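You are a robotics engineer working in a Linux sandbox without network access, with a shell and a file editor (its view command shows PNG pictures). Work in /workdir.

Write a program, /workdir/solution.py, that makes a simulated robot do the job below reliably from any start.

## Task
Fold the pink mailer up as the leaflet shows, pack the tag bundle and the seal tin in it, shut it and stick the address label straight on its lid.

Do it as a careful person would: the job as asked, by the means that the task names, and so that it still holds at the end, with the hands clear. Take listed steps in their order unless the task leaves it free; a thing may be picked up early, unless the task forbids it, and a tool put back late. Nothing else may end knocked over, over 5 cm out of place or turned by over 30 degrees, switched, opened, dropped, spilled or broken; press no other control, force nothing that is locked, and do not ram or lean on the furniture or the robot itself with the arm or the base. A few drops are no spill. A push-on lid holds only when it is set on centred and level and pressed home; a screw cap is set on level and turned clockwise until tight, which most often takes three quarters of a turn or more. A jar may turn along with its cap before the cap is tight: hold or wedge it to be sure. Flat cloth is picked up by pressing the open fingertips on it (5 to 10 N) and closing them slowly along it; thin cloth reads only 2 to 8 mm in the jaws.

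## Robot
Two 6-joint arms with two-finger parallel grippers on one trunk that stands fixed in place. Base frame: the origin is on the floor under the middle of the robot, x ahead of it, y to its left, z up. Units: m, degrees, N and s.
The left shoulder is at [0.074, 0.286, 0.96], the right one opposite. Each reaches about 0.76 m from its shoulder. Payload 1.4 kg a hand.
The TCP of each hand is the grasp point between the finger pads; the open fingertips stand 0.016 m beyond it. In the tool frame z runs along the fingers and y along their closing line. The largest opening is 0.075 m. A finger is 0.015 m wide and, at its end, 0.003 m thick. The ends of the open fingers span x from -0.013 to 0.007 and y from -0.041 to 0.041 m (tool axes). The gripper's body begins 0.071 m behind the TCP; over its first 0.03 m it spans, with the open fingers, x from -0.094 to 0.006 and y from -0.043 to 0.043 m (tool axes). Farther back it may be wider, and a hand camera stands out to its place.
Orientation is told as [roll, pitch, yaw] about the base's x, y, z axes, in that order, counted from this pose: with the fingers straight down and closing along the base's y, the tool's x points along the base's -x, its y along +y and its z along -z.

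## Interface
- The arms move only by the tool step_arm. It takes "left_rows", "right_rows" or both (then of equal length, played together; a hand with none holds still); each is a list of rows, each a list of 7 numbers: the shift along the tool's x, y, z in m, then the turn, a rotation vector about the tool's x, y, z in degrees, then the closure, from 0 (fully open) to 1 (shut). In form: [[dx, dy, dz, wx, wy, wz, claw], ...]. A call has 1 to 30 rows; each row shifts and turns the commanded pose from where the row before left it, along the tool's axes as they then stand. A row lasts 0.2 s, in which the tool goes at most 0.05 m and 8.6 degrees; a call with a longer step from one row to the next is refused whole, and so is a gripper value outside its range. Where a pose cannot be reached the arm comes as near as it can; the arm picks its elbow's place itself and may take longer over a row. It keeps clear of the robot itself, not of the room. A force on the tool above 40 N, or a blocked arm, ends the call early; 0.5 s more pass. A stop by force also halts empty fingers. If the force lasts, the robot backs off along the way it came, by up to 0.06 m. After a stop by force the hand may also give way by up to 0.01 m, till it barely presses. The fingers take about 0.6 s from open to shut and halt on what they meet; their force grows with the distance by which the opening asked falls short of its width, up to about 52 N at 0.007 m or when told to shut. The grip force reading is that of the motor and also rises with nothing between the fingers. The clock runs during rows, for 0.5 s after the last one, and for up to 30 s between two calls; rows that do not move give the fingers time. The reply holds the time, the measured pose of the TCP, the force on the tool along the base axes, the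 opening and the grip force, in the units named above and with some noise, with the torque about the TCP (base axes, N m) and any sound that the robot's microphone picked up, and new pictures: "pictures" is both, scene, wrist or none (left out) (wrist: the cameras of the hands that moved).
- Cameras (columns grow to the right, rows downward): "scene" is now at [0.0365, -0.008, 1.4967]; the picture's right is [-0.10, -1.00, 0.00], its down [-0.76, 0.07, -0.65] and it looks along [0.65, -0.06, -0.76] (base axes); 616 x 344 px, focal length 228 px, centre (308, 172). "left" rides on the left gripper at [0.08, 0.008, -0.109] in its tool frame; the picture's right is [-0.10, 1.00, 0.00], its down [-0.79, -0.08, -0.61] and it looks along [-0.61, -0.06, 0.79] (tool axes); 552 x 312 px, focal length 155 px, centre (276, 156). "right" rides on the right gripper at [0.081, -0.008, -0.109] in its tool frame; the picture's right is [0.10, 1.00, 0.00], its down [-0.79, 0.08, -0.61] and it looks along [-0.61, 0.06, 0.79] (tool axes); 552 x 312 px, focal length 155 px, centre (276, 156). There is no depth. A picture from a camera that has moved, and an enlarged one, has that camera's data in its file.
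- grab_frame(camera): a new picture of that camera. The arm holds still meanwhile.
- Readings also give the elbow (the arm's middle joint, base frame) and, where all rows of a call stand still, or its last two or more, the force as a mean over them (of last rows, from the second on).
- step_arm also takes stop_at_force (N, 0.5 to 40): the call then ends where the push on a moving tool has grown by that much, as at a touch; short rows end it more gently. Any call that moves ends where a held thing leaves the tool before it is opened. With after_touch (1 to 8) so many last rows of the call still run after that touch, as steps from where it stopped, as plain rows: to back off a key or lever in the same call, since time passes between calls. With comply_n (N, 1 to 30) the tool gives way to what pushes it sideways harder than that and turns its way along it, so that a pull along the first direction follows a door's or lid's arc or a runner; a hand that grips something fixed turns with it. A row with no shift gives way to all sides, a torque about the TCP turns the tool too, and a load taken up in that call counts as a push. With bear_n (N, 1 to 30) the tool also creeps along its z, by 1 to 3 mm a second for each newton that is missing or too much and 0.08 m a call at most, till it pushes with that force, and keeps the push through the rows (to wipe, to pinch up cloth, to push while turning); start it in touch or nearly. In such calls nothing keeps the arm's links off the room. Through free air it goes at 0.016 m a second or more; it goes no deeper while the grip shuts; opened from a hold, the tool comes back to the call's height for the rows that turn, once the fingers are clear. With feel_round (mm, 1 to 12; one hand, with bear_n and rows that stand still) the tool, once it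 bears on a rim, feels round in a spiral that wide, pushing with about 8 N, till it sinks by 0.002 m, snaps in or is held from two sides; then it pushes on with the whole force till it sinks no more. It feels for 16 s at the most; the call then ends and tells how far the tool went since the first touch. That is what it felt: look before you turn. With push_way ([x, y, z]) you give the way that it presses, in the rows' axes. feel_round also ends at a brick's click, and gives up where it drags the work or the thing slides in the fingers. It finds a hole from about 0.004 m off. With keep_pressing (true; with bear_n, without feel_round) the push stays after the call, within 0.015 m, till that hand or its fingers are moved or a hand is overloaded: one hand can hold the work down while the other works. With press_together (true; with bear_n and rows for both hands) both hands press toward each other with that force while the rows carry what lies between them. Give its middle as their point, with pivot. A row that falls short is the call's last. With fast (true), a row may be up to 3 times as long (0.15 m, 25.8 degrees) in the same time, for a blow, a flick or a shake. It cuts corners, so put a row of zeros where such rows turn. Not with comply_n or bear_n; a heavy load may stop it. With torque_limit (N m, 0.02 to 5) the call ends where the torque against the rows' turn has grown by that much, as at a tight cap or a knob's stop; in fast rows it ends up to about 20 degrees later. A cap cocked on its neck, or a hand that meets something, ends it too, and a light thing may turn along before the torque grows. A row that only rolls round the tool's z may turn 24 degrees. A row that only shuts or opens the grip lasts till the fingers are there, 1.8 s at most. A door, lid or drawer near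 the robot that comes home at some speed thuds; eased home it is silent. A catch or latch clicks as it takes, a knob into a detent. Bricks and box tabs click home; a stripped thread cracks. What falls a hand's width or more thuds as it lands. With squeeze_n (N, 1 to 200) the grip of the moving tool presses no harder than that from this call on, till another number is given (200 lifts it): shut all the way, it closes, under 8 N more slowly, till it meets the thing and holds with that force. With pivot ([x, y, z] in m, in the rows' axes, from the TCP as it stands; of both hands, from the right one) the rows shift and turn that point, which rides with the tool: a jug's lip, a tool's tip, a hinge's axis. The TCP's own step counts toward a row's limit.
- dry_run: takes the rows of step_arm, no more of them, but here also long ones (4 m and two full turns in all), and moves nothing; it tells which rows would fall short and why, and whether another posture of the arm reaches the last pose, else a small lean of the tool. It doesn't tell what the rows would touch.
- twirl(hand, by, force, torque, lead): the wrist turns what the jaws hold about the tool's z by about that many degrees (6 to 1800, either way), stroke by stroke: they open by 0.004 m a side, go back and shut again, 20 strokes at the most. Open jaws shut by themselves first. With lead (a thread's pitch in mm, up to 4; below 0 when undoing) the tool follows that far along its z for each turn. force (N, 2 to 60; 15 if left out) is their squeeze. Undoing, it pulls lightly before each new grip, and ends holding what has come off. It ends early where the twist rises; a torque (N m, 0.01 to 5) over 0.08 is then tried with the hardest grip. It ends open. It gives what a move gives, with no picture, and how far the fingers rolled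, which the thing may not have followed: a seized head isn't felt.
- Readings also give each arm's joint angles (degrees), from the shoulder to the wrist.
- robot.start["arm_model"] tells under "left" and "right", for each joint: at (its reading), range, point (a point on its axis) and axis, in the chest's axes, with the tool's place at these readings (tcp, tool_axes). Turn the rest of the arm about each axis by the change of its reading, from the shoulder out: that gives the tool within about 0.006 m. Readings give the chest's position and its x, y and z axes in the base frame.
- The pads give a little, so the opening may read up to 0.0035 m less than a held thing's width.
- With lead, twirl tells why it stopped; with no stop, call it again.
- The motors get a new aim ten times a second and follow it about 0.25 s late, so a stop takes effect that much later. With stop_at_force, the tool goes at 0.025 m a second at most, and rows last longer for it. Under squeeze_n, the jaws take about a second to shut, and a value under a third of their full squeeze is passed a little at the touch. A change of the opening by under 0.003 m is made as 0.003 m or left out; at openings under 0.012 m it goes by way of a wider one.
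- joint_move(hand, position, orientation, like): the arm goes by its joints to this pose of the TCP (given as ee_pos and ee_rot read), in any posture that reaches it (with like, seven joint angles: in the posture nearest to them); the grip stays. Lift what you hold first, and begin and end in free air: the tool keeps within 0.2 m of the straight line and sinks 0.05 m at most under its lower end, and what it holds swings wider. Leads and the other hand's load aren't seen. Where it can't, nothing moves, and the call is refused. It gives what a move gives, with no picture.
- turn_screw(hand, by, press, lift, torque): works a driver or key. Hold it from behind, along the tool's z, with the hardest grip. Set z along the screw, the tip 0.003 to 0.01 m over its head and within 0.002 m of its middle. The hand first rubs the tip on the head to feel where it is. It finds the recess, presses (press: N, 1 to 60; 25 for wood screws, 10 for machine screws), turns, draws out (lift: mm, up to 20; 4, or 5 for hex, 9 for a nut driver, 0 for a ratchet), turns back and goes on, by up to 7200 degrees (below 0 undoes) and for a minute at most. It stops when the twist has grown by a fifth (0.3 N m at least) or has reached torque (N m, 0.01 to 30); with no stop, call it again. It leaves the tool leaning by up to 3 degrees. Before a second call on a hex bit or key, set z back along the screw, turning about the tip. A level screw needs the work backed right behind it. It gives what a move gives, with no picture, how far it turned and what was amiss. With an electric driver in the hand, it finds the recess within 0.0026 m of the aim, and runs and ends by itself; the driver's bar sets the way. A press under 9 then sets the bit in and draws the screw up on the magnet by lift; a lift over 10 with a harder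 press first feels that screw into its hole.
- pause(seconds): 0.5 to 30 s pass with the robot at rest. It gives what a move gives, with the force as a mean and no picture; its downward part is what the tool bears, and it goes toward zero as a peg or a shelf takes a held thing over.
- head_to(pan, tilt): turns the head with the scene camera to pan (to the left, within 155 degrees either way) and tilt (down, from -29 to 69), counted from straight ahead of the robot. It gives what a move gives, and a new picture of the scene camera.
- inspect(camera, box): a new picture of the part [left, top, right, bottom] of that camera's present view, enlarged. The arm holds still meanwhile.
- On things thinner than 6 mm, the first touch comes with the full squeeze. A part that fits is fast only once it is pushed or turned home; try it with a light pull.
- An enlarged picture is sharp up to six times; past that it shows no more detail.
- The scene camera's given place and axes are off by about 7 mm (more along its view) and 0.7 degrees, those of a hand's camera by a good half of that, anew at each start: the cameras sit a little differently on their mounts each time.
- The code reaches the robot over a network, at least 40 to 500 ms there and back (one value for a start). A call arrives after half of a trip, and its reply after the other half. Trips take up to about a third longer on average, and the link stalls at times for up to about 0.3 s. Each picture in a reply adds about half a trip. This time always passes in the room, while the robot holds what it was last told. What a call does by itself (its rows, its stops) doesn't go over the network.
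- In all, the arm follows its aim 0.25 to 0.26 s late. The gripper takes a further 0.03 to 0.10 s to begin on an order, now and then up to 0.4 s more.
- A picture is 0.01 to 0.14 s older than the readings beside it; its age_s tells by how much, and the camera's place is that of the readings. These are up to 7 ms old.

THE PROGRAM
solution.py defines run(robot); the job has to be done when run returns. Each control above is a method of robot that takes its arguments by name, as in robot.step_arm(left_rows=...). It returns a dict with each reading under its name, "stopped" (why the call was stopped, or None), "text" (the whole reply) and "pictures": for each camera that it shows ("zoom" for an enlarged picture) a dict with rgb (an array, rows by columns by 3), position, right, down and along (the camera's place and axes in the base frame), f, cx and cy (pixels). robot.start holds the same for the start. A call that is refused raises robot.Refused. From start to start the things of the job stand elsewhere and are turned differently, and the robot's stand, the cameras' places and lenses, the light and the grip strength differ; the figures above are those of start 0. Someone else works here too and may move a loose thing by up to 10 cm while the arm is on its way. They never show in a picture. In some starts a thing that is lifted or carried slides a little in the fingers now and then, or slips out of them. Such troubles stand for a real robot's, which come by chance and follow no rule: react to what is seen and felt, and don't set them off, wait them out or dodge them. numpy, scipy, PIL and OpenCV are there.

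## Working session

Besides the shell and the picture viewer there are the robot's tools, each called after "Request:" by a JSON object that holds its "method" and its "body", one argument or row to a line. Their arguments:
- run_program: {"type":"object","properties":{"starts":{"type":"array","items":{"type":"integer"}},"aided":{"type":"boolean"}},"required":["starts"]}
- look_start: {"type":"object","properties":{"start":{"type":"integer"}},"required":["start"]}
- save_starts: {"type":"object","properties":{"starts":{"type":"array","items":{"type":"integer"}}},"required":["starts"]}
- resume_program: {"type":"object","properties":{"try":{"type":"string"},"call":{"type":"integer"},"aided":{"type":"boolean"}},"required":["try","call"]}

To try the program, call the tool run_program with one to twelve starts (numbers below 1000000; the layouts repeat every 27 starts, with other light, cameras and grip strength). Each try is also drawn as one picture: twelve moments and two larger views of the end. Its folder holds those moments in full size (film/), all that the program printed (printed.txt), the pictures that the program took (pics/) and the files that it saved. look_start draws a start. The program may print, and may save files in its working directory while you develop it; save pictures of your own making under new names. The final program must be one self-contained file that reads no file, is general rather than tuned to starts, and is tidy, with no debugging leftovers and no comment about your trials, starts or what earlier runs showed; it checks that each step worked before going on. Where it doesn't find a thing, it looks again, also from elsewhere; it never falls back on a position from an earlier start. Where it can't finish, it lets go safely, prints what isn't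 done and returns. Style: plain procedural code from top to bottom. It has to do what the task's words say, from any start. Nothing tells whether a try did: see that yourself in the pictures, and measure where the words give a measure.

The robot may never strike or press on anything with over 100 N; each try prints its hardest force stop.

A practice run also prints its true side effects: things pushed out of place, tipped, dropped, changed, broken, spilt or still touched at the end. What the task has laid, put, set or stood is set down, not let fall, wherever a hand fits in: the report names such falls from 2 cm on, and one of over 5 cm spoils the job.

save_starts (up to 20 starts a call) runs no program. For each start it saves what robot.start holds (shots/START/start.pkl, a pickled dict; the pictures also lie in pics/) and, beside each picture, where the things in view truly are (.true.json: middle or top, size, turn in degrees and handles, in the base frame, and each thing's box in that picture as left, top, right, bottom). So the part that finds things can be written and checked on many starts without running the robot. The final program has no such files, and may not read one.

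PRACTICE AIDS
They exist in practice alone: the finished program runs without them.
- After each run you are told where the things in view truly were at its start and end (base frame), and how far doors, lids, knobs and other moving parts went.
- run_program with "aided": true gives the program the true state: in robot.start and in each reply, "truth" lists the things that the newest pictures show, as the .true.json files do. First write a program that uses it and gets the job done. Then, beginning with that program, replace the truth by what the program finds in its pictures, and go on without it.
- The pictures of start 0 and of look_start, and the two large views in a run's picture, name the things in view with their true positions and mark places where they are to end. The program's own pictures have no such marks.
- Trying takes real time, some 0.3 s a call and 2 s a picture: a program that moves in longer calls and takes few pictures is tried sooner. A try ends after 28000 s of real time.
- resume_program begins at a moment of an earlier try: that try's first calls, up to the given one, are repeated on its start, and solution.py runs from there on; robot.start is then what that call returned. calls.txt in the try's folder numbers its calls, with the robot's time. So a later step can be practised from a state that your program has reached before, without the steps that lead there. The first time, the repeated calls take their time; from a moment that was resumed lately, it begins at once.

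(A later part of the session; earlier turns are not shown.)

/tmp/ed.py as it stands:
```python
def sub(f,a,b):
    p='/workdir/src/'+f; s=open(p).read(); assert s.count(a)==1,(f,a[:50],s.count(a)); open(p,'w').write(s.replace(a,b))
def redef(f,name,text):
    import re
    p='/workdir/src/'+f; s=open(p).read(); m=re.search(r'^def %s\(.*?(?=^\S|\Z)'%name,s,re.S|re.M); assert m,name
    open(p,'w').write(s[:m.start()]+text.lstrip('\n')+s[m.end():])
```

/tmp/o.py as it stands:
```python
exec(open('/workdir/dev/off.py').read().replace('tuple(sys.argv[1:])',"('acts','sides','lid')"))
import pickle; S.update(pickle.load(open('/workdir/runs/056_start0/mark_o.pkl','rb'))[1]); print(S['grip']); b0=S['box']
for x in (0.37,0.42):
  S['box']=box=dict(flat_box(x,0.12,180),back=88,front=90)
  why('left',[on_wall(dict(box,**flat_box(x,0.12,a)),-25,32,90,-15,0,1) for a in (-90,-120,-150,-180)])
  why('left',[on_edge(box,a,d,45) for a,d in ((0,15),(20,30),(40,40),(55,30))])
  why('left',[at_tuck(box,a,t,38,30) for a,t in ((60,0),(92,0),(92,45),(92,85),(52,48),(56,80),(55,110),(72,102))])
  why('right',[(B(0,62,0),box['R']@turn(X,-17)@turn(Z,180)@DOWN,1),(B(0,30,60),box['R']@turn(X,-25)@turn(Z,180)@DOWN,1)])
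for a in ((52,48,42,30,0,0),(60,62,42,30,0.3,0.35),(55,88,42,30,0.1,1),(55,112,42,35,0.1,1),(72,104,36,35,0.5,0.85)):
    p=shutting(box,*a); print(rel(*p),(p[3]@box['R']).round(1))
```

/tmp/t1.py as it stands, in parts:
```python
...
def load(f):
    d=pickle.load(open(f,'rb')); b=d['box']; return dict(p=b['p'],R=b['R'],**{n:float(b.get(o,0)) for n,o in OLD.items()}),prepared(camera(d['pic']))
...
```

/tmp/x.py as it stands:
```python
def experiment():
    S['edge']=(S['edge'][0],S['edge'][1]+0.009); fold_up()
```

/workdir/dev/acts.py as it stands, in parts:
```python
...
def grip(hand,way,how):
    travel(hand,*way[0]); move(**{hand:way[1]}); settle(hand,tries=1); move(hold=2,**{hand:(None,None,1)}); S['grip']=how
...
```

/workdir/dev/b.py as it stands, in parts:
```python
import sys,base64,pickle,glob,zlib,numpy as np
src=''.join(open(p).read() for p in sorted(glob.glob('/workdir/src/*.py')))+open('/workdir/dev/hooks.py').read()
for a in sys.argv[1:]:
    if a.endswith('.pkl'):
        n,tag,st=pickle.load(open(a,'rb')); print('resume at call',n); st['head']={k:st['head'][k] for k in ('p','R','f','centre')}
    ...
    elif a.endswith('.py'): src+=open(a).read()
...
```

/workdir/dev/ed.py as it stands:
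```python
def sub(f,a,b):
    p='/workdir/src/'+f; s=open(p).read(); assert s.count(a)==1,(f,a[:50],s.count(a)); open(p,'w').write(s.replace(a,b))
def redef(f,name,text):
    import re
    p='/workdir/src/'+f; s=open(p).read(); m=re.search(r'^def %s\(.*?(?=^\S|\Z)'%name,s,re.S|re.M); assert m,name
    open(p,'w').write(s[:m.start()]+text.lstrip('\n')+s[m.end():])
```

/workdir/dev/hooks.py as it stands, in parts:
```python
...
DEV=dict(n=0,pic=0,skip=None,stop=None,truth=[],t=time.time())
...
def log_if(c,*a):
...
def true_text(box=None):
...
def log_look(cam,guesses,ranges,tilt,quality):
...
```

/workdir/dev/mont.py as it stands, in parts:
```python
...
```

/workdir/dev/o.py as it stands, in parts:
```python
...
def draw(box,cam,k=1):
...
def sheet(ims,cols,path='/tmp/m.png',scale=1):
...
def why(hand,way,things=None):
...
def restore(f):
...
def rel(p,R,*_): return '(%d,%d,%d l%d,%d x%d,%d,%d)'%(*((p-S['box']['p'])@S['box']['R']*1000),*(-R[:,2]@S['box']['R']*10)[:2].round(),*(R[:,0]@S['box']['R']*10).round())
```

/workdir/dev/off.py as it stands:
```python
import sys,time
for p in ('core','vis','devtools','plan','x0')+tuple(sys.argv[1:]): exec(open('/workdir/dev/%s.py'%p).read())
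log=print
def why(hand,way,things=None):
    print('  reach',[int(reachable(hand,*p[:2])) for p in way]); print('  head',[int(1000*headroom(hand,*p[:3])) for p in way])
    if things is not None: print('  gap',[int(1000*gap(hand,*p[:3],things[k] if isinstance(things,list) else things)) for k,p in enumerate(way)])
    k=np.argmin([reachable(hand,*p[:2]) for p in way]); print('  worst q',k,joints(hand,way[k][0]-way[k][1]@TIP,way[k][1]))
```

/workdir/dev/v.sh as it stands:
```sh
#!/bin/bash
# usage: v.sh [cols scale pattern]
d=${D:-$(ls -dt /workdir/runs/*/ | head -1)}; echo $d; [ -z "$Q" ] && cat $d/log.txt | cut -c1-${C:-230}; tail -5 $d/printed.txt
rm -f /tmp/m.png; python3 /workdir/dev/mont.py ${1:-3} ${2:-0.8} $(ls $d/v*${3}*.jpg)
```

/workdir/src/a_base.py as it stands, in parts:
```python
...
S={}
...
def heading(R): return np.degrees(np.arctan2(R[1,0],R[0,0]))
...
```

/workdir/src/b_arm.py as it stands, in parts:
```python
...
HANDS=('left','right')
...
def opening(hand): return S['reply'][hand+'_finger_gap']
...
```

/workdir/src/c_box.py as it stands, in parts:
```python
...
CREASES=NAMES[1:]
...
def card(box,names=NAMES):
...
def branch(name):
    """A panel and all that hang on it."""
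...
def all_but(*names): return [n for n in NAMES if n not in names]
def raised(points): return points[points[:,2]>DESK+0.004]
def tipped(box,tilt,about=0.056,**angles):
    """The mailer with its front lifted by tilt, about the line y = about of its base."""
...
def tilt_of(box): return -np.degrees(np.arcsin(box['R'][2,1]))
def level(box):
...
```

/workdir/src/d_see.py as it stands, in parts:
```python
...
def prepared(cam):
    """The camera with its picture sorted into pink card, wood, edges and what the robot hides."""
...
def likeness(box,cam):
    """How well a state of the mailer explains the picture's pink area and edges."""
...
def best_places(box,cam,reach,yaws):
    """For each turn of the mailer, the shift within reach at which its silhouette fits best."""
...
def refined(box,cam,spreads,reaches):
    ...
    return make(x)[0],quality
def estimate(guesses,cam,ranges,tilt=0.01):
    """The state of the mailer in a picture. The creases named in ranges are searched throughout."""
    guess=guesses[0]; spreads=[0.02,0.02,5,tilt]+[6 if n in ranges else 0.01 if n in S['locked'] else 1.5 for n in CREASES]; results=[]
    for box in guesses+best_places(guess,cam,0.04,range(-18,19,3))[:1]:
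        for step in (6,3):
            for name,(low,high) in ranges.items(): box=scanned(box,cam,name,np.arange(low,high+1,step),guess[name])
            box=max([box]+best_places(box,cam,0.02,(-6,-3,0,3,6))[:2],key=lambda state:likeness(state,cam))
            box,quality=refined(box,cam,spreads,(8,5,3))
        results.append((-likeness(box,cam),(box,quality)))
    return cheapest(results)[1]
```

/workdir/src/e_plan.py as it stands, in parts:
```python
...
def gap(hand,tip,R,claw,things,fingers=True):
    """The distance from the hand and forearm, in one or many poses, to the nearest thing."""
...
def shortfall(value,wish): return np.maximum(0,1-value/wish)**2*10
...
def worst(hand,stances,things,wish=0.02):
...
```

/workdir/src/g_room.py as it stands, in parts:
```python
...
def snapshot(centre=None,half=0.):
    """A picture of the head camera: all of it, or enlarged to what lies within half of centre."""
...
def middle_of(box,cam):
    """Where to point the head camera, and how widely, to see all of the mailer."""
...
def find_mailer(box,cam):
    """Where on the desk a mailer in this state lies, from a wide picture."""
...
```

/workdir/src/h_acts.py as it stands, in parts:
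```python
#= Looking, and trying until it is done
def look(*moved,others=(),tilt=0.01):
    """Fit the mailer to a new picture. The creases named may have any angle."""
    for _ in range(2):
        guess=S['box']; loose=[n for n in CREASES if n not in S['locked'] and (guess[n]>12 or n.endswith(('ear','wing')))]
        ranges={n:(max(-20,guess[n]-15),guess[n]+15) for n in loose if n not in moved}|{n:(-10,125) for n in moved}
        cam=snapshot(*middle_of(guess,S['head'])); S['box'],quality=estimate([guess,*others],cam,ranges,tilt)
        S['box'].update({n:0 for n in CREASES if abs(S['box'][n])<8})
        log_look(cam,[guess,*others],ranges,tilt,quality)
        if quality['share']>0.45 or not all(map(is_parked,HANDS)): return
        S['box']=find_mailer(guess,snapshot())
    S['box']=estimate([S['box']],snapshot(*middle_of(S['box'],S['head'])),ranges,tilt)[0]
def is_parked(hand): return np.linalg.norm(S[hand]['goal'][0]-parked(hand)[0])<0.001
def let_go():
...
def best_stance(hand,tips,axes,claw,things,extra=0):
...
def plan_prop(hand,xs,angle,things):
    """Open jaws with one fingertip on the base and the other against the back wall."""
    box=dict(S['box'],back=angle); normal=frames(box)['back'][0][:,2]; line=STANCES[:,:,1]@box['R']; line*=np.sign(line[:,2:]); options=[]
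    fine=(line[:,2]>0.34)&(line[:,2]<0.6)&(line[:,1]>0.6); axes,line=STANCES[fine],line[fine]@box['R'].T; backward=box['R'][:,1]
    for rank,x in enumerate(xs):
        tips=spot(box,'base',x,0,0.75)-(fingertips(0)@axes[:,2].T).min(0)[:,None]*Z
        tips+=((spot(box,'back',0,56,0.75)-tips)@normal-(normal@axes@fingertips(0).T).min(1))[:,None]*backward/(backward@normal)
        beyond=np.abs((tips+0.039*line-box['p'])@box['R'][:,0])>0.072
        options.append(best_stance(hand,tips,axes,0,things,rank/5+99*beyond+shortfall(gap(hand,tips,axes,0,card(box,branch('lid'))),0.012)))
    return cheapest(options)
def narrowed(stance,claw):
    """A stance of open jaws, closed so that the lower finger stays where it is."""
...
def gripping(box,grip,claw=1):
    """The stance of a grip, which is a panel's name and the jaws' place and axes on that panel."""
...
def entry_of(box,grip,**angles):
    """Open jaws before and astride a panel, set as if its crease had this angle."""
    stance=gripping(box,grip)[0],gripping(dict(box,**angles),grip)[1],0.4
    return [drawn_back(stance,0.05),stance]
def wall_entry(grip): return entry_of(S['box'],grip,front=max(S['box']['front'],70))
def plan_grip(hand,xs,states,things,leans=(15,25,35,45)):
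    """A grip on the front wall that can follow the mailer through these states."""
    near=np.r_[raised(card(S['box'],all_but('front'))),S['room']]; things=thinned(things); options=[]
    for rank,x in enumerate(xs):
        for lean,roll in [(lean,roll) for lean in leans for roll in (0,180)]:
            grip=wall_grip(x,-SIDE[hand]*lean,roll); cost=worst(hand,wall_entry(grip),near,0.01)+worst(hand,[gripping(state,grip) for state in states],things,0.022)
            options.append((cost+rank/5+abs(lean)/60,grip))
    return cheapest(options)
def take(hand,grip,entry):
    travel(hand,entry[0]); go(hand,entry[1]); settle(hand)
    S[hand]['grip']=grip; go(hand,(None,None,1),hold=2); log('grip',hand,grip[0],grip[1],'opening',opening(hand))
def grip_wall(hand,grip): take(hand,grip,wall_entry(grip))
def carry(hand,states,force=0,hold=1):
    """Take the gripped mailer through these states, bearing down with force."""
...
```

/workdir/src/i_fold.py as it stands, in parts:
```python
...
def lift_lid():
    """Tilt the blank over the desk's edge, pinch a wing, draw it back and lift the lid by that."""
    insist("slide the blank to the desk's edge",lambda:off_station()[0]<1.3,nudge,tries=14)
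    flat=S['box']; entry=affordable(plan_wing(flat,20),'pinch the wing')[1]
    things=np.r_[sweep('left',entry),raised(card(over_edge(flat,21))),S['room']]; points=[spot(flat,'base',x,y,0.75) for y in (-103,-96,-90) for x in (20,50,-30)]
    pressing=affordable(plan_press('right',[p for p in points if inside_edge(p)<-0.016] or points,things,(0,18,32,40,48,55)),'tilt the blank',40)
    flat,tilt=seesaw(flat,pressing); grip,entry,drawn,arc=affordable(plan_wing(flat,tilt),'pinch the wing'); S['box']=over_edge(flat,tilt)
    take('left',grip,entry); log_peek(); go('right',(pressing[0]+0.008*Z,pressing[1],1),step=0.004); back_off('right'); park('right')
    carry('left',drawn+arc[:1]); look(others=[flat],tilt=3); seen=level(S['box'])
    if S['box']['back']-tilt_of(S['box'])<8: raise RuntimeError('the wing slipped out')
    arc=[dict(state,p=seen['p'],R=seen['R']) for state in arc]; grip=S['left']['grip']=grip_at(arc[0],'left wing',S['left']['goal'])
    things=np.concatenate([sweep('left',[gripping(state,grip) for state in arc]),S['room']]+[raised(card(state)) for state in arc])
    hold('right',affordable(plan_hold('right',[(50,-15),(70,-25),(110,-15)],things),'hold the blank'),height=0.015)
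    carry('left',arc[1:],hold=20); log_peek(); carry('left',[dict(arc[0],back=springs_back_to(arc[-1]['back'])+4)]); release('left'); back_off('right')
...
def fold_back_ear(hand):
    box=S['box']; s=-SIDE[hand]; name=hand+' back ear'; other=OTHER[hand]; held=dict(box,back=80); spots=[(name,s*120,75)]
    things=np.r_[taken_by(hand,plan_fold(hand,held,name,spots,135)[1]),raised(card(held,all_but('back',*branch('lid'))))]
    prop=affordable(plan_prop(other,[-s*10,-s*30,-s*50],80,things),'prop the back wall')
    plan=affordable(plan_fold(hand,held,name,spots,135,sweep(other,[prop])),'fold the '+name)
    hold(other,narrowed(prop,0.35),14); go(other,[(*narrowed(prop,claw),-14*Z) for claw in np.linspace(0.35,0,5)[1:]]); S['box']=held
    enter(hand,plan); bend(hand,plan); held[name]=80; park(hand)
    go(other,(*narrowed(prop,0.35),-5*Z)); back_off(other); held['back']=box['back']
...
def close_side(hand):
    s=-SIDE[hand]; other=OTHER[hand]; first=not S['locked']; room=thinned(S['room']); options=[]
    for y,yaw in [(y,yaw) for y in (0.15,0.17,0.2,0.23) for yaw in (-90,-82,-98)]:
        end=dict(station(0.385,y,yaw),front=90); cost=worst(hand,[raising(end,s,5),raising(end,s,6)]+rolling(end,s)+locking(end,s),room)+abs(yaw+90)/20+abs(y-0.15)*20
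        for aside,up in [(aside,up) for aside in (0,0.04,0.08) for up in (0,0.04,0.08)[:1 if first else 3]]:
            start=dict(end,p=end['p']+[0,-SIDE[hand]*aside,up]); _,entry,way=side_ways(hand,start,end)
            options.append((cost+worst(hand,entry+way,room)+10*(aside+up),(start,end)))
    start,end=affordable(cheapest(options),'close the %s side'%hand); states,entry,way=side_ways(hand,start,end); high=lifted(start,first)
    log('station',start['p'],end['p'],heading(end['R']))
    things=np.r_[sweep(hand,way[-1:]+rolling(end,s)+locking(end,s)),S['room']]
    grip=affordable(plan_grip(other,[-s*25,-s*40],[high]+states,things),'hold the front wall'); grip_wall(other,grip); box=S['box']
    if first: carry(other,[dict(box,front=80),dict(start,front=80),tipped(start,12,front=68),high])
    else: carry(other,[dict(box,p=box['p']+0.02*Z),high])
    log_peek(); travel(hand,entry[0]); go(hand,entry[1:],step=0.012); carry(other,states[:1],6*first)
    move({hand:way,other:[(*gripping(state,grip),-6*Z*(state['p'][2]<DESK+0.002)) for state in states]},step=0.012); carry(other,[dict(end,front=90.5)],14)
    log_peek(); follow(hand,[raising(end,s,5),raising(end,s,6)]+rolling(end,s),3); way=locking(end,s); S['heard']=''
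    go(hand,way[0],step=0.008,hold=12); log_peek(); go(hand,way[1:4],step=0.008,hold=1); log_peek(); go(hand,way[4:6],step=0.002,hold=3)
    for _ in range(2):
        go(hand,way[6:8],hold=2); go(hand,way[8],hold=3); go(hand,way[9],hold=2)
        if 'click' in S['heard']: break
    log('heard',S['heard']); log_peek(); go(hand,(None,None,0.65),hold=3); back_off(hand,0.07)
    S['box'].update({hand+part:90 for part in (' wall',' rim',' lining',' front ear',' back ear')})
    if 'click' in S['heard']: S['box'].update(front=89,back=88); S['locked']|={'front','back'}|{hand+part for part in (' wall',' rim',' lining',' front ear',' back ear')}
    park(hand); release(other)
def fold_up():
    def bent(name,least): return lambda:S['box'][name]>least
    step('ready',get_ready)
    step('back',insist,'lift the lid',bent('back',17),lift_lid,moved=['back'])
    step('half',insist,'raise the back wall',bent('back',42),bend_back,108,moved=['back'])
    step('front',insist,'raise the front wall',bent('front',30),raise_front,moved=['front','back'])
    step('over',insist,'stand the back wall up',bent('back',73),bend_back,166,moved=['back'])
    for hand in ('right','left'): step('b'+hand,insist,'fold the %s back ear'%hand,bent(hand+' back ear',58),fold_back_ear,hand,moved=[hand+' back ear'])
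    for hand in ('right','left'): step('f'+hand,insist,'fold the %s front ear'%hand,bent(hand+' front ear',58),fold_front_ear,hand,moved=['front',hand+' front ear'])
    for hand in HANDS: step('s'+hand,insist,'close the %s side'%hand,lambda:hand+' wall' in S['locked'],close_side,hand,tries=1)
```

View /tmp/m.png

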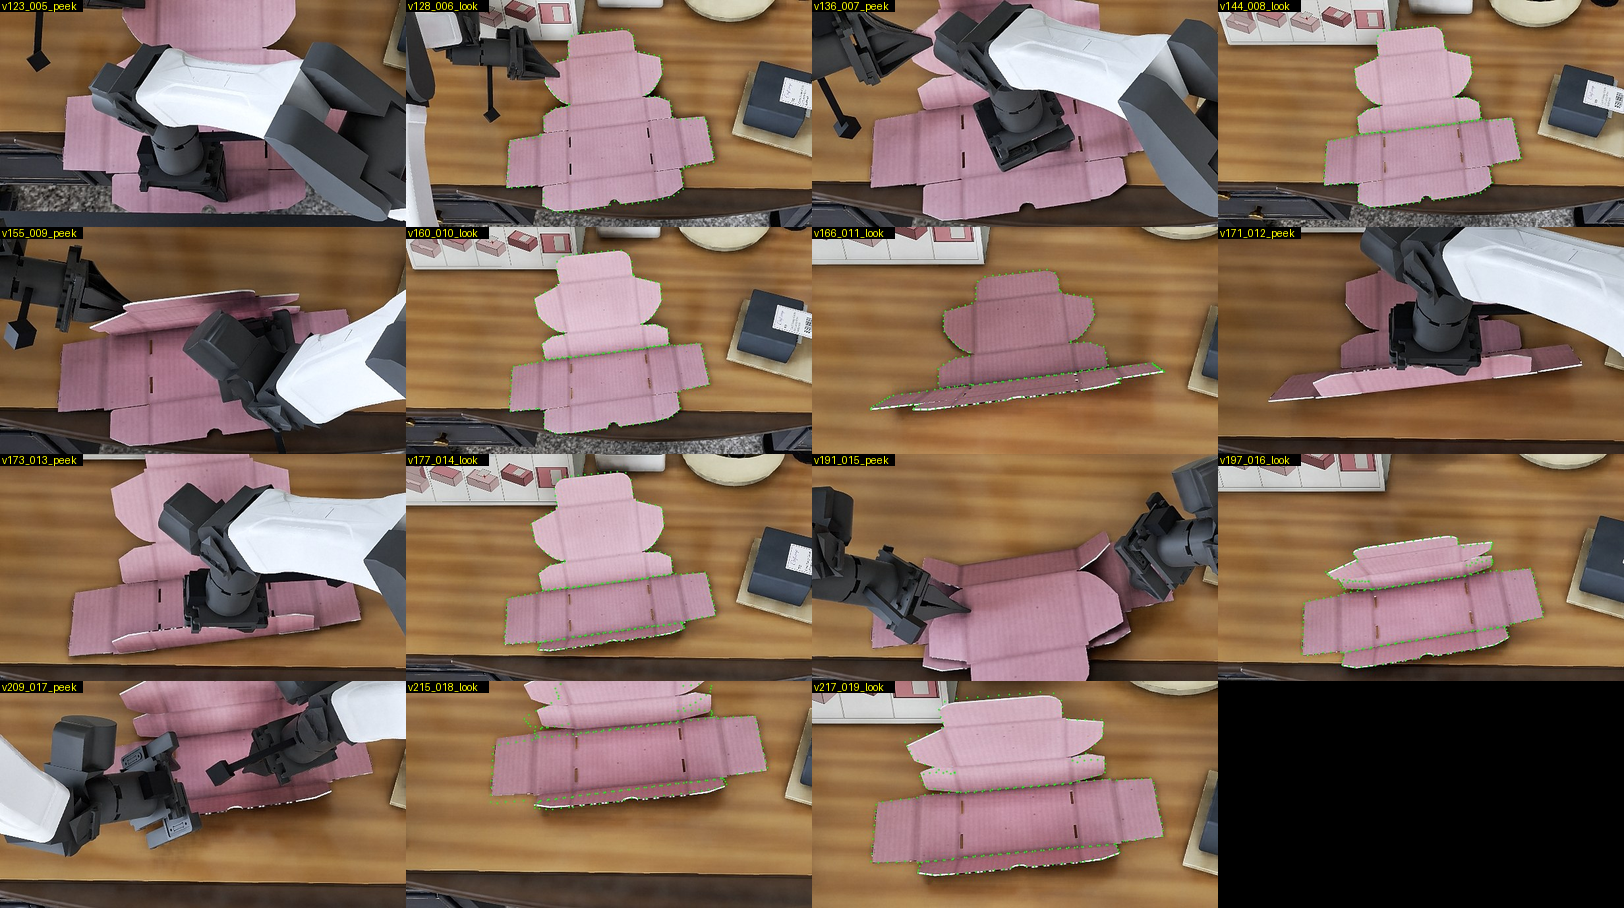

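```bash
cd /workdir; python3 - <<'EOF'
exec(open('/workdir/dev/ed.py').read())
redef('d_see.py','scanned','''
def scanned(box,cam,name,angles,merit,onward=None):
    """The best angle for one crease; the onward crease may bend back to make up for it."""
    states=[dict(box,**{name:angle}) for angle in [box[name],*angles]]
    if onward: states+=[dict(box,**{name:box[name]+step,onward:box[onward]-share*step}) for step in (-30,-24,-18,-12,-6,6,12,18) for share in (0.7,1,1.3)]
    return max(states,key=merit)
''')
redef('d_see.py','estimate','''
def estimate(guesses,cam,moved,tilt=0.01):
    """The state of the mailer in a picture. The creases that were moved may have any angle."""
    guess=guesses[0]; free=sorted((n for n in CREASES if n not in S['locked'] and not n.endswith(('rim','lining'))),key=lambda n:n not in moved)
    spreads=[0.02,0.02,5,tilt]+[6 if n in moved else 3 if n in free else 0.01 for n in CREASES]; onward={'back':'lid','lid':'tuck'}; results=[]
    def merit(box): return likeness(box,cam)-sum((0.1 if n in moved else 0.3 if guess[n] else 0.6)*abs(box[n]-guess[n])+max(0,-box[n]-3) for n in free)
    def improved(box,names,step):
        for name in names:
            angles=np.arange(-12,126,step) if name in moved else box[name]+step*np.array([-4,-3,-2,-1,1,2,3,4])
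            box=scanned(box,cam,name,angles,merit,onward.get(name) if box[name]>10 else None)
        box=max([box]+best_places(box,cam,0.02,(-6,-3,0,3,6))[:2],key=merit)
        return refined(box,cam,spreads,(8,5,3))
    rough=[improved(box,[n for n in free if n in moved or guess[n]>12],6) for box in guesses+best_places(guess,cam,0.04,range(-18,19,3))[:1]]
    box,quality=max(rough,key=lambda option:merit(option[0]))
    for step in (6,3): box,quality=improved(box,free,step)
    return dict(box,**{n:0 for n in free if abs(box[n])<7}),quality
''')
redef('h_acts.py','look','''
def look(*moved,others=(),tilt=0.01):
    """Fit the mailer to a new picture. The creases named may have any angle."""
    guess=S['box']; cam=snapshot(*middle_of(guess,S['head'])); box,quality=estimate([guess,*others],cam,moved,tilt)
    log_if(quality['share']<0.65,'poor look %.2f'%quality['share'],true_text(box))
    if quality['share']<0.65 and all(map(is_parked,HANDS)):
        near=box if quality['share']>0.5 else find_mailer(guess,snapshot()); cam=snapshot(*middle_of(near,S['head'])); flat=level(near)
        others=[level(box)]+([] if S['locked'] else [tipped(flat,angle,back=angle) for angle in (15,30,45,60)])
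        box,quality=max([(box,quality),estimate([near,*others],cam,moved,3)],key=lambda option:likeness(option[0],cam))
    S['box']=box if tilt>1 or tilt_of(box)>8 else level(box)
    log_look(cam,[guess,*others],moved,tilt,quality)
''')
sub('i_fold.py',"bent('back',73),bend_back,166,","bent('back',68),bend_back,140,")
EOF
cat > dev/bench.py <<'EOF'
exec(open('/workdir/dev/o.py').read()); exec(open('/workdir/dev/hooks.py').read()); log=print
import multiprocessing as mp
cv2.setNumThreads(1)
def one(f):
    d=pickle.load(open(f,'rb')); S['locked']=d['locked']; DEV['truth']=d['truth']; cam=prepared(d['cam']); r=d['ranges']; moved=[n for n in r if r[n]==(-10,125)] if isinstance(r,dict) else r
    t=time.time(); b,q=estimate(d['guesses'],cam,moved,d['tilt'])
    return '%s %.1fs (%d %d %d t%d) %.2f %s'%(f[5:8]+'/'+f[-7:-4],time.time()-t,*(b['p'][:2]*1000).round(),round(heading(b['R'])),round(tilt_of(b)),q['share'],true_text(b)),draw(b,cam)
fs=[f for a in sys.argv[1:] for f in sorted(glob.glob('runs/%s*/look%s*.pkl'%tuple(a.split('/'))))]
out=mp.Pool(2).map(one,fs); print('\n'.join(o[0] for o in out)); sheet([cv2.resize(o[1],(616,344)) for o in out[:16]],4,scale=0.66)
EOF
python3 dev/bench.py 065/294 065/251 065/207 066/144 067/273 067/234 069/1[2-9] 069/2
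```

```text
065/294 1.2s (249 132 -88 t0) 0.82 T(243 129 751 -89 t0)  back 30 lid 3/14 LG 16/11
065/251 0.7s (295 128 -90 t0) 0.84 T(290 126 751 -91 t0)  front -1/22 LG 13
065/207 0.7s (314 136 -89 t0) 0.89 T(310 132 751 -90 t0) 
066/144 1.1s (277 135 -74 t0) 0.64 T(271 132 751 -75 t0)  back 24 lid 24
067/273 1.1s (291 160 -75 t0) 0.70 T(287 158 751 -76 t0)  back 46/50 lid 11/0 RFE ?/13 LG 22
067/234 0.7s (302 146 -97 t0) 0.73 T(297 144 751 -98 t1)  RFE ?/14 LG 15
069/128 1.0s (380 128 -81 t-3) 0.76 T(375 124 754 -81 t2)  back 6/14 lid 9/0 LG 25
069/144 1.2s (380 128 -80 t0) 0.79 T(376 124 751 -81 t0)  back ?/31 LG 12
069/160 1.2s (380 129 -80 t0) 0.82 T(376 124 751 -81 t0)  back ?/59 LG 12/17
069/166 1.7s (402 132 -80 t51) 0.92 T(398 127 795 -81 t52)  back ?/52 LG 11
069/177 1.3s (409 132 -80 t0) 0.82 T(404 127 751 -81 t0)  front 48 back ?/53 LG 11
069/197 1.2s (405 131 -78 t0) 0.82 T(400 126 751 -79 t0)  front 36 back ?/102 lid 16/0 RBE ?/-10 LBE -12 LG 11
069/215 1.1s (471 110 -82 t0) 0.33 T(491 107 751 -83 t0)  front ?/62 back ?/99 RW ?/20 RG ?/20 LFE -0/8 LBE -12/0 LW 0/30 LG 11/-22
069/217 1.3s (495 113 -82 t0) 0.83 T(491 107 751 -83 t0)  front ?/40 back ?/87 lid ?/15 RBE ?/-12 LBE -12 LG 11
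```

```bash
cd /workdir; python3 - <<'EOF'
exec(open('/workdir/dev/ed.py').read())
sub('h_acts.py',"""        options.append(best_stance(hand,tips,axes,0,things,rank/5+99*beyond+shortfall(gap(hand,tips,axes,0,card(box,branch('lid'))),0.012)))""",
"""        room=np.minimum(gap(hand,tips,axes,0,card(box,branch('lid'))),gap(hand,tips-line*0.0375*0.45,axes,0.45,card(S['box'],branch('back')))+0.004)
        options.append(best_stance(hand,tips,axes,0,things,rank/5+99*beyond+shortfall(room,0.012)))""")
s=open('/workdir/src/i_fold.py').read().replace('narrowed(prop,0.35)','narrowed(prop,0.45)').replace('np.linspace(0.35,0,5)','np.linspace(0.45,0,5)'); open('/workdir/src/i_fold.py','w').write(s)
EOF
python3 dev/b.py runs/069_start0/mark_over.pkl
```

```text
resume at call 177
```

Request:
{"method": "resume_program", "body": {
  "try": "069_start0",
  "call": 177,
  "aided": true
}}

```text
start 0: the program ran to its end; ended at 687 s after 126 calls; force stops 0; side effects: none; picture: runs/070_start0/film.png
truly, at the start (base frame, m): pink mailer middle [0.428, 0.124, 0.751], turned -103.0 degrees; tag bundle middle [0.436, -0.348, 0.768], turned -18.0 degrees; pink mailer inside top [0.432, 0.123, 0.752], turned -103.0 degrees; seal tin middle [0.412, -0.421, 0.767], turned -18.0 degrees; address label middle [0.464, -0.262, 0.834], turned -18.0 degrees; pink mailer right front ear middle [0.322, 0.038, 0.751], turned to -0.0 degrees (shut 90.0, open 0.0); pink mailer front wall middle [0.345, 0.143, 0.751], turned to 0.0 degrees (shut 90.0, open 0.0); pink mailer right outer wall middle [0.401, 0.012, 0.751], turned to -0.0 degrees (shut 90.0, open 0.0); pink mailer right wall top middle [0.394, -0.019, 0.751], turned to 0.0 degrees (shut 90.0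, open 0.0); pink mailer right inner wall middle [0.387, -0.049, 0.751], turned to 0.0 degrees (shut 90.0, open 0.0); pink mailer right back ear middle [0.484, -0.001, 0.751], turned to 0.0 degrees (shut 90.0, open 0.0); pink mailer left front ear middle [0.371, 0.248, 0.751], turned to -0.0 degrees (shut 90.0, open 0.0); pink mailer back wall middle [0.511, 0.104, 0.751], turned to -0.0 degrees (shut 90.0, open 0.0); pink mailer left outer wall middle [0.454, 0.236, 0.751], turned to -0.0 degrees (shut 90.0, open 0.0); pink mailer left wall top middle [0.461, 0.266, 0.751], turned to 0.0 degrees (shut 90.0, open 0.0); label feeder middle [0.476, -0.223, 0.796], turned -18.0 degrees
truly, at the end (base frame, m): pink mailer middle [0.452, 0.159, 0.751], turned -84.0 degrees; tag bundle middle [0.436, -0.348, 0.768], turned -18.0 degrees; pink mailer inside top [0.456, 0.159, 0.752], turned -84.0 degrees; seal tin middle [0.412, -0.421, 0.767], turned -18.0 degrees; address label middle [0.464, -0.262, 0.834], turned -18.0 degrees; pink mailer left inner wall middle [0.433, 0.335, 0.751], turned to 0.1 degrees (shut 90.0, open 0.0); pink mailer left front ear middle [0.384, 0.239, 0.787], turned to 80.2 degrees (shut 90.0, open 0.0); pink mailer left wall top middle [0.436, 0.304, 0.751], turned to 0.2 degrees (shut 90.0, open 0.0); pink mailer left lid wing middle [0.533, 0.267, 0.86], turned to 11.4 degrees (shut 90.0, open 0.0); swap goods board middle [0.45, -0.305, 0.754], turned -18.0 degrees; pink mailer left outer wall middle [0.44, 0.273, 0.751], turned to 0.0 degrees (shut 90.0, open 0.0); pink mailer left back ear middle [0.485, 0.25, 0.785], turned to 81.2 degrees (shut 90.0, open 0.0); label feeder middle [0.476, -0.223, 0.796], turned -18.0 degrees; pink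 mailer front wall middle [0.376, 0.15, 0.771], turned to 43.5 degrees (shut 90.0, open 0.0); pink mailer tuck flap middle [0.576, 0.173, 0.932], turned to 0.2 degrees (shut 90.0, open 0.0); pink mailer lid middle [0.548, 0.169, 0.857], turned to -0.2 degrees (shut 90.0, open 0.0)
truly, parts that move: pink mailer right front ear turns from 90 (shut) to 0 (open) degrees: -0 at the start, -0 to 133.5 on the way, 77.8 at the end; pink mailer front wall turns from 90 (shut) to 0 (open) degrees: 0 at the start, -5.7 to 86.5 on the way, 43.5 at the end; pink mailer right outer wall turns from 90 (shut) to 0 (open) degrees: -0 at the start, -0.1 to 0.7 on the way, 0.4 at the end; pink mailer right wall top turns from 90 (shut) to 0 (open) degrees: 0 at the start, -0.1 to 0.4 on the way, 0.1 at the end; pink mailer right inner wall turns from 90 (shut) to 0 (open) degrees: 0 at the start, 0 to 0.3 on the way, 0.2 at the end; pink mailer right back ear turns from 90 (shut) to 0 (open) degrees: 0 at the start, -1.2 to 136.9 on the way, 79.4 at the end; pink mailer left front ear turns from 90 (shut) to 0 (open) degrees: -0 at the start, -0 to 137.5 on the way, 80.2 at the end; pink mailer back wall turns from 90 (shut) to 0 (open) degrees: -0 at the start, -0.9 to 108.7 on the way, 69.4 at the end
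```

```bash
cd /workdir; C=150 dev/v.sh 4 0.66 | tail -70
```

```text
/workdir/runs/070_start0/
[177] #### over  t=362 real=261
[177] == stand the back wall up
[177] hold the mailer cost 6.2
[177] bend the back wall over cost 1.1
[182]     hold right lag [-3  2  2] push 15.0
[187]     bend left lag [1 1 5] push 1.5
[188]     peek T(404 127 751 -81 t0)  lid 6 LG 12
[194]   look (409 132 -80 t0) 0.86 T(404 127 751 -81 t0)  front 48 back ?/80 LG 12
[194] #### bright  t=414 real=326
[194] == fold the right back ear
[194] prop the back wall cost 3.3
[194] fold the right back ear cost 0.5
[197]     hold left lag [1 1 1] push 14.0
[203]     bend right lag [ 0 -3  2] push 1.5
[204]     peek T(404 126 751 -81 t0)  front 48 back 70 RBE 137
[210]   look (409 132 -80 t0) 0.82 T(404 126 751 -81 t0)  front 48 back ?/74 RBE ?/80 LG 12
[210] #### bleft  t=464 real=412
[210] == fold the left back ear
[210] prop the back wall cost 3.5
[210] fold the left back ear cost 0.4
[215]     hold right lag [-1  2  1] push 14.0
[221]     bend left lag [-1 -3 -2] push 1.5
[222]     peek T(403 127 751 -81 t0)  front 47 back 68 RBE 80 LBE 140 LG 12
[229]   look (410 133 -80 t0) 0.82 T(404 128 751 -81 t0)  front 47 back ?/72 RBE ?/80 LBE 82 LG 12
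[229] #### fright  t=515 real=480
[229] == fold the right front ear
[229] hold the front wall cost 1.3
[229] fold the right front ear cost 0.1
[233] grip left front [-0.04  -0.088  0.   ] opening 0.0011
[239]     bend right lag [6 2 0] push 1.5
[240]     peek T(403 125 751 -81 t0)  front 80 back 68 RFE 134 RBE 80 LBE 81
[247]   look (421 134 -82 t0) 0.83 T(417 128 751 -82 t0)  front 48 back ?/71 RFE ?/77 RBE ?/79 LBE 81 LG 12/16
[247] #### fleft  t=566 real=552
[247] == fold the left front ear
[247] hold the front wall cost 0.9
[247] fold the left front ear cost 0.1
[251] grip right front [ 0.025 -0.088  0.   ] opening 0.0015
[257]     bend left lag [-1  6  2] push 1.5
[258]     peek T(415 132 751 -83 t0)  front 80 back 69 RFE 78 RBE 80 LFE 138 LBE 81
[266]   look (429 139 -81 t0) 0.81 T(425 134 751 -82 t0)  front 48 back ?/73 RFE ?/78 RBE ?/79 LFE 80 LBE 81 LG 11/15
[266] #### sleft  t=616 real=620
[266] == close the left side
[266] close the left side cost 0.0
[266] station [0.385 0.15  0.751] [0.385 0.15  0.751] -90.0
[266] hold the front wall cost 2.3
[270] grip right front [ 0.04  -0.088  0.   ] opening 0.0
[272]     peek T(418 181 751 -99 t0)  front 46 back 69 RFE 78 RBE 80 LFE 80 LBE 81
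[278]     peek T(418 181 751 -99 t0)  front 46 RFE 78 RBE 80 LFE 80 LBE 81
[283]     peek T(428 152 751 -86 t0)  front 46 back 69 RFE 78 LFE 78 LBE 81
[285]     peek T(430 148 751 -85 t0)  front 44 back 69 RFE 78 LFE 88 LBE 81
[292] heard 
[293]     peek T(423 148 751 -89 t0)  front 43 back 69 RFE 78 LFE 88 LBE 81
[301] poor look 0.26 T(452 159 751 -84 t0)  front 44/76 back ?/45 RFE ?/84 RBE ?/77 LFE 80 LBE 81/90 LW 0/47 LR 0/90 LL 0/90 LG 11/36
[303]   look (457 164 -83 t0) 0.64 T(452 159 751 -84 t0)  front 44 back ?/70 RFE ?/82 RBE ?/80 LFE 80 LBE 81 LW 0/30 LR 0/90 LL 0/90 LG 11/15
[303] FAILED ^
  File "solution.py", line 1002, in fold_up
    for hand in HANDS: step('s'+hand,insist,'close the %s side'%hand,lambda:hand+' wall' in S['locked'],close_side,hand,tries=1)
                       ~~~~^^^^^^^^^^^^^^^^^^^^^^^^^^^^^^^^^^^^^^^^^^^^^^^^^^^^^^^^^^^^^^^^^^^^^^^^^^^^^^^^^^^^^^^^^^^^^^^^^^^^^
  File "solution.py", line 1065, in step
    action(*a,**k)
    ~~~~~~^^^^^^^^
  File "solution.py", line 1078, in insist
    _insist(what,done,action,*a,**k)
    ~~~~~~~^^^^^^^^^^^^^^^^^^^^^^^^^
  File "solution.py", line 641, in insist
    if not done(): raise RuntimeError('could not '+what)
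                   ^^^^^^^^^^^^^^^^^^^^^^^^^^^^^^^^^^^^^
RuntimeError: could not close the left side
```

```bash
cd /workdir; cat > /tmp/a.py <<'EOF'
exec(open('/workdir/dev/o.py').read()); restore('/workdir/runs/070_start0/mark_sleft.pkl')
class Stop(Exception): pass
def grip_wall(hand,grip):
    e=wall_entry(grip); print([rel(*s) for s in e]); near=raised(card(S['box'],all_but('front'))); why(hand,e,near); why(hand,e,card(S['box'],['front'])); raise Stop
try: close_side('left')
except Stop: pass
EOF
python3 /tmp/a.py; sed -n '268,274p' runs/070_start0/calls.txt | cut -c1-200; python3 dev/mont.py 3 0.8 runs/070_start0/v266* runs/070_start0/v272* runs/070_start0/v258*
```

```text
close the left side cost 0.0
station [0.385 0.15  0.751] [0.385 0.15  0.751] -90.0
hold the front wall cost 2.3
['(75,-90,56 l7,-2 x7,2,-7)', '(40,-77,23 l7,-2 x7,2,-7)']
  reach [46, 53]
  head [64, 30]
  gap [6, 6]
  worst q 0 [ 43.163  21.911  37.928 -11.902  26.488 -53.536]
  reach [46, 53]
  head [64, 30]
  gap [11, 11]
  worst q 0 [ 43.163  21.911  37.928 -11.902  26.488 -53.536]
268 625.8 s step_arm
269 626.7 s step_arm
270 628.2 s step_arm
271 631.7 s step_arm
272 631.9 s inspect
273 634.8 s step_arm
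274 637.3 s step_arm
```

View /tmp/m.png

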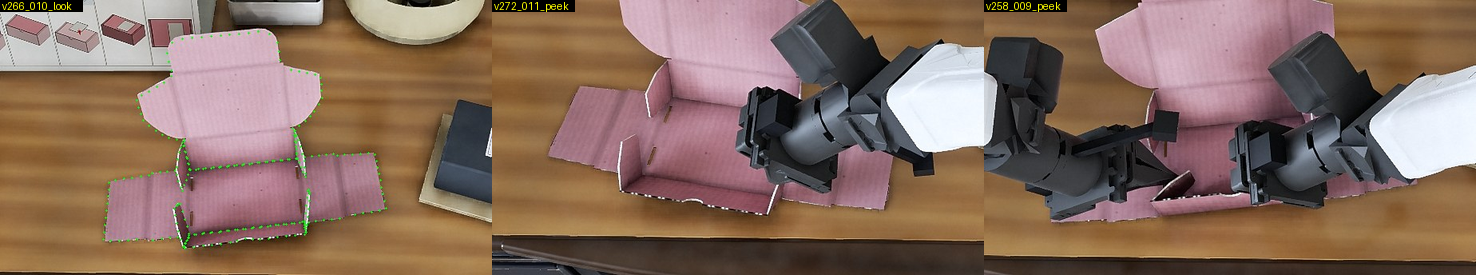

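```bash
cd /workdir; python3 - <<'EOF'
exec(open('/workdir/dev/ed.py').read())
sub('h_acts.py',"cost=worst(hand,wall_entry(grip),near,0.01)+","cost=3*worst(hand,wall_entry(grip),near,0.018)+")
sub('h_acts.py',"gripping(dict(box,**angles),grip)[1],0.4","gripping(dict(box,**angles),grip)[1],0.45")
sub('h_acts.py',"""'opening',opening(hand))
""","""'opening',opening(hand))
    if opening(hand)<S.get('card',0)*0.4-0.0001: raise RuntimeError('the jaws missed the '+grip[0])
""")
sub('i_fold.py',"raise RuntimeError('the wing slipped out')\n","raise RuntimeError('the wing slipped out')\n    S['card']=opening('left')\n")
sub('i_fold.py',"[-s*25,-s*40]","[-s*20,-s*30,-s*40]")
sub('d_see.py',"not n.endswith(('rim','lining')))","(n in moved or guess[n] or not n.endswith(('rim','lining'))))")
EOF
python3 /tmp/a.py; echo "def experiment(): S['card']=0.0011; fold_up()" > /tmp/x.py; python3 dev/b.py runs/070_start0/mark_sleft.pkl /tmp/x.py
```

```text
close the left side cost 0.0
station [0.385 0.15  0.751] [0.385 0.15  0.751] -90.0
hold the front wall cost 5.3
['(65,-90,56 l7,-2 x7,2,-7)', '(29,-77,23 l7,-2 x7,2,-7)']
  reach [48, 55]
  head [64, 30]
  gap [12, 12]
  worst q 0 [ 44.517  22.855  36.582 -11.99   25.577 -52.422]
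  reach [48, 55]
  head [64, 30]
  gap [9, 9]
  worst q 0 [ 44.517  22.855  36.582 -11.99   25.577 -52.422]
resume at call 266
```

Request:
{"method": "resume_program", "body": {
  "try": "070_start0",
  "call": 266,
  "aided": true
}}

```text
start 0: the program ran to its end; ended at 691 s after 38 calls; force stops 0; side effects: none; picture: runs/071_start0/film.png
truly, at the start (base frame, m): pink mailer middle [0.428, 0.124, 0.751], turned -103.0 degrees; tag bundle middle [0.436, -0.348, 0.768], turned -18.0 degrees; pink mailer inside top [0.432, 0.123, 0.752], turned -103.0 degrees; seal tin middle [0.412, -0.421, 0.767], turned -18.0 degrees; address label middle [0.464, -0.262, 0.834], turned -18.0 degrees; pink mailer right front ear middle [0.322, 0.038, 0.751], turned to -0.0 degrees (shut 90.0, open 0.0); pink mailer front wall middle [0.345, 0.143, 0.751], turned to 0.0 degrees (shut 90.0, open 0.0); pink mailer right outer wall middle [0.401, 0.012, 0.751], turned to -0.0 degrees (shut 90.0, open 0.0); pink mailer right wall top middle [0.394, -0.019, 0.751], turned to 0.0 degrees (shut 90.0, open 0.0); pink mailer right inner wall middle [0.387, -0.049, 0.751], turned to 0.0 degrees (shut 90.0, open 0.0); pink mailer right back ear middle [0.484, -0.001, 0.751], turned to 0.0 degrees (shut 90.0, open 0.0); pink mailer left front ear middle [0.371, 0.248, 0.751], turned to -0.0 degrees (shut 90.0, open 0.0); pink mailer back wall middle [0.511, 0.104, 0.751], turned to -0.0 degrees (shut 90.0, open 0.0); pink mailer left outer wall middle [0.454, 0.236, 0.751], turned to -0.0 degrees (shut 90.0, open 0.0); pink mailer left wall top middle [0.461, 0.266, 0.751], turned to 0.0 degrees (shut 90.0, open 0.0); label feeder middle [0.476, -0.223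, 0.796], turned -18.0 degrees
truly, at the end (base frame, m): pink mailer middle [0.399, 0.153, 0.751], turned -89.0 degrees; tag bundle middle [0.436, -0.348, 0.768], turned -18.0 degrees; pink mailer inside top [0.403, 0.153, 0.752], turned -89.0 degrees; seal tin middle [0.412, -0.421, 0.767], turned -18.0 degrees; address label middle [0.464, -0.262, 0.834], turned -18.0 degrees; pink mailer left wall top middle [0.397, 0.277, 0.798], turned to 20.3 degrees (shut 90.0, open 0.0); pink mailer left inner wall middle [0.397, 0.254, 0.817], turned to 73.3 degrees (shut 90.0, open 0.0); pink mailer left front ear middle [0.343, 0.24, 0.788], turned to 80.3 degrees (shut 90.0, open 0.0); pink mailer left outer wall middle [0.397, 0.258, 0.774], turned to 50.5 degrees (shut 90.0, open 0.0); pink mailer left lid wing middle [0.5, 0.254, 0.856], turned to 7.9 degrees (shut 90.0, open 0.0); pink mailer left back ear middle [0.443, 0.241, 0.786], turned to 81.5 degrees (shut 90.0, open 0.0); swap goods board middle [0.45, -0.305, 0.754], turned -18.0 degrees; pink mailer front wall middle [0.325, 0.152, 0.773], turned to 51.2 degrees (shut 90.0, open 0.0); label feeder middle [0.476, -0.223, 0.796], turned -18.0 degrees; pink mailer tuck flap middle [0.538, 0.156, 0.926], turned to 0.2 degrees (shut 90.0, open 0.0); pink mailer lid middle [0.503, 0.155, 0.853], turned to -0.8 degrees (shut 90.0, open 0.0)
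truly, parts that move: pink mailer right front ear turns from 90 (shut) to 0 (open) degrees: -0 at the start, -0 to 133.5 on the way, 77.4 at the end; pink mailer front wall turns from 90 (shut) to 0 (open) degrees: 0 at the start, 0 to 90.6 on the way, 51.2 at the end; pink mailer right outer wall turns from 90 (shut) to 0 (open) degrees: -0 at the start, -0 to 8.1 on the way, 0.1 at the end; pink mailer right wall top turns from 90 (shut) to 0 (open) degrees: 0 at the start, -0.1 to 0.5 on the way, 0.4 at the end; pink mailer right inner wall turns from 90 (shut) to 0 (open) degrees: 0 at the start, 0 to 0.6 on the way, 0.5 at the end; pink mailer right back ear turns from 90 (shut) to 0 (open) degrees: 0 at the start, -1.2 to 136.9 on the way, 79 at the end; pink mailer left front ear turns from 90 (shut) to 0 (open) degrees: -0 at the start, -0 to 137.5 on the way, 80.3 at the end; pink mailer back wall turns from 90 (shut) to 0 (open) degrees: -0 at the start, -0 to 77.6 on the way, 64.9 at the end
```

```bash
cd /workdir; C=170 dev/v.sh 4 0.66 | grep -v '^  \+[~^F]' | tail -50
```

```text
/workdir/runs/071_start0/
[266] #### sleft  t=616 real=292
[266] == close the left side
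[266] close the left side cost 0.0
[266] station [0.385 0.15  0.751] [0.385 0.15  0.751] -90.0
[266] hold the front wall cost 5.3
[271] grip right front [ 0.03  -0.088  0.   ] opening 0.0015
[273]     peek T(390 146 774 -91 t23)  front 66 back 69 RFE 78 RBE 79 LFE 80 LBE 81
[279]     peek T(389 138 751 -93 t0)  front 90 back 69 RFE 78 RBE 79 LFE 88 LBE 81 LW 57 LR 12 LL 6
[284]     peek T(389 138 751 -93 t0)  front 90 back 69 RFE 78 RBE 79 LFE 90 LBE 92 LW 90 LR 21 LL 96
[286]     peek T(389 138 751 -93 t0)  front 90 back 70 RFE 78 RBE 79 LFE 101 LBE 90 LW 91 LR 21 LL 111
[290]   stopped: stopped in row 4 (left hand): the held thing left the tool; the commanded pose is now the 
[294] heard 
[295]     peek T(392 139 751 -92 t0)  front 89 back 76 RFE 78 RBE 79 LFE 90 LBE 90 LW 90 LR 50 LL 126 LG 11
[298]   stopped: stopped in row 13 (left hand): the held thing left the tool; the commanded pose is now the
[304]   look (403 159 -89 t0) 0.73 T(399 153 751 -89 t0)  front 51 back ?/67 RFE ?/79 RBE ?/79 LFE 80 LBE 82 LW 50/43 LR 20/95 LL 73/96 LG 8/17
[304] FAILED ^
    for hand in HANDS: step('s'+hand,insist,'close the %s side'%hand,lambda:hand+' wall' in S['locked'],close_side,hand,tries=1)
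    action(*a,**k)
    _insist(what,done,action,*a,**k)
    if not done(): raise RuntimeError('could not '+what)
RuntimeError: could not close the left side
```

```bash
cd /workdir; python3 dev/mont.py 3 0.9 runs/071_start0/v*.jpg; cat dev/e39.py | cut -c1-330; grep -l click runs/*/log.txt; grep -h " T \|click" $(grep -l click runs/*/log.txt | tail -1) | cut -c1-170 | tail -22
```

```text
def run(robot):
    robot=Counted(robot); restore(robot,BLOB); box=S['box']; box.update(outerR=90,topR=88,innerR=92,fearR=90,bearR=90)
    station=dict(box,**flat_box(0.385,0.15,-90)); way=side_way(station,-1)
    c,o=plan_grip('right',(25,40),np.r_[sweep('left',side_way(box,-1)),raised(card(box,[n for n in NAMES if n not in ('front','fearL')])),S['room']]); log('grip',c,o[1]); grip('right',*o); a=box['front']
    wall_to('right',a,0,dict(box,p=box['p']+0.02*Z)); lifted=dict(station,p=station['p']+0.04*Z); wall_to('right',a,0,lifted); box.update(lifted); zoom_at(B(0,0,30),100,'lifted')
    tip,R=way[0][:2]; entry=[(tip+station['R']@[-0.032,0,z],R,1) for z in (0.03,-0.012)]+[(tip-0.012*Z,R,1)]
    travel('left',*entry[0]); move(step=0.012,left=entry[1:]+[way[0][:3]]); wall_to('right',89,14,station); box.update(station); look('down'); mark('l')
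    roll('left'); park('left'); ungrip('right'); seen('m')
runs/054_start0/log.txt
runs/057_start0/log.txt
[249]    T a 384 143 751 -92 t0 | front 90 back 85 lid -4 fearL 90 bearL 90 outerL 90 topL 86 innerL 93 wingL 69 bearR 90 outerR 90 topR 87 innerR 93
[250]   SOUND ['heard: click, click']
[251]    T b 384 144 751 -92 t0 | front 90 back 85 lid -5 fearL 90 bearL 89 outerL 90 topL 88 innerL 91 wingL 69 bearR 90 outerR 90 topR 87 innerR 93
[253]    T c 384 144 751 -92 t0 | front 90 back 85 lid -8 fearL 90 bearL 90 outerL 90 topL 90 innerL 91 wingL 82 bearR 90 outerR 90 topR 87 innerR 93
[255]    T d 385 143 751 -92 t0 | front 90 back 85 lid -9 fearL 90 bearL 90 outerL 90 topL 90 innerL 91 wingL 86 outerR 90 topR 87 innerR 93 wingR 1
[257]    T e 385 143 751 -92 t0 | front 89 back 86 lid -8 fearL 90 bearL 90 outerL 90 topL 90 innerL 91 wingL 89 bearR 90 outerR 90 topR 87 innerR 93
[264]    T F5 385 143 751 -92 t0 | front 89 lid 4 fearL 90 bearL 89 outerL 90 topL 88 innerL 91 wingL 93 bearR 90 outerR 90 topR 87 innerR 93
[266]    T F12 393 143 751 -93 t0 | front 88 back 84 lid 22 fearL 90 bearL 90 outerL 90 topL 88 innerL 91 wingL 94 bearR 89 outerR 90 topR 87 innerR 92
[268]    T F20 393 143 751 -93 t0 | front 88 back 84 lid 22 fearL 90 bearL 90 outerL 90 topL 88 innerL 91 wingL 94 bearR 89 outerR 90 topR 87 innerR 92
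[270]    T off 393 143 752 -93 t1 | front 88 back 89 lid 8 fearL 90 bearL 90 outerL 90 topL 88 innerL 91 wingL 92 outerR 90 topR 87 innerR 92
```

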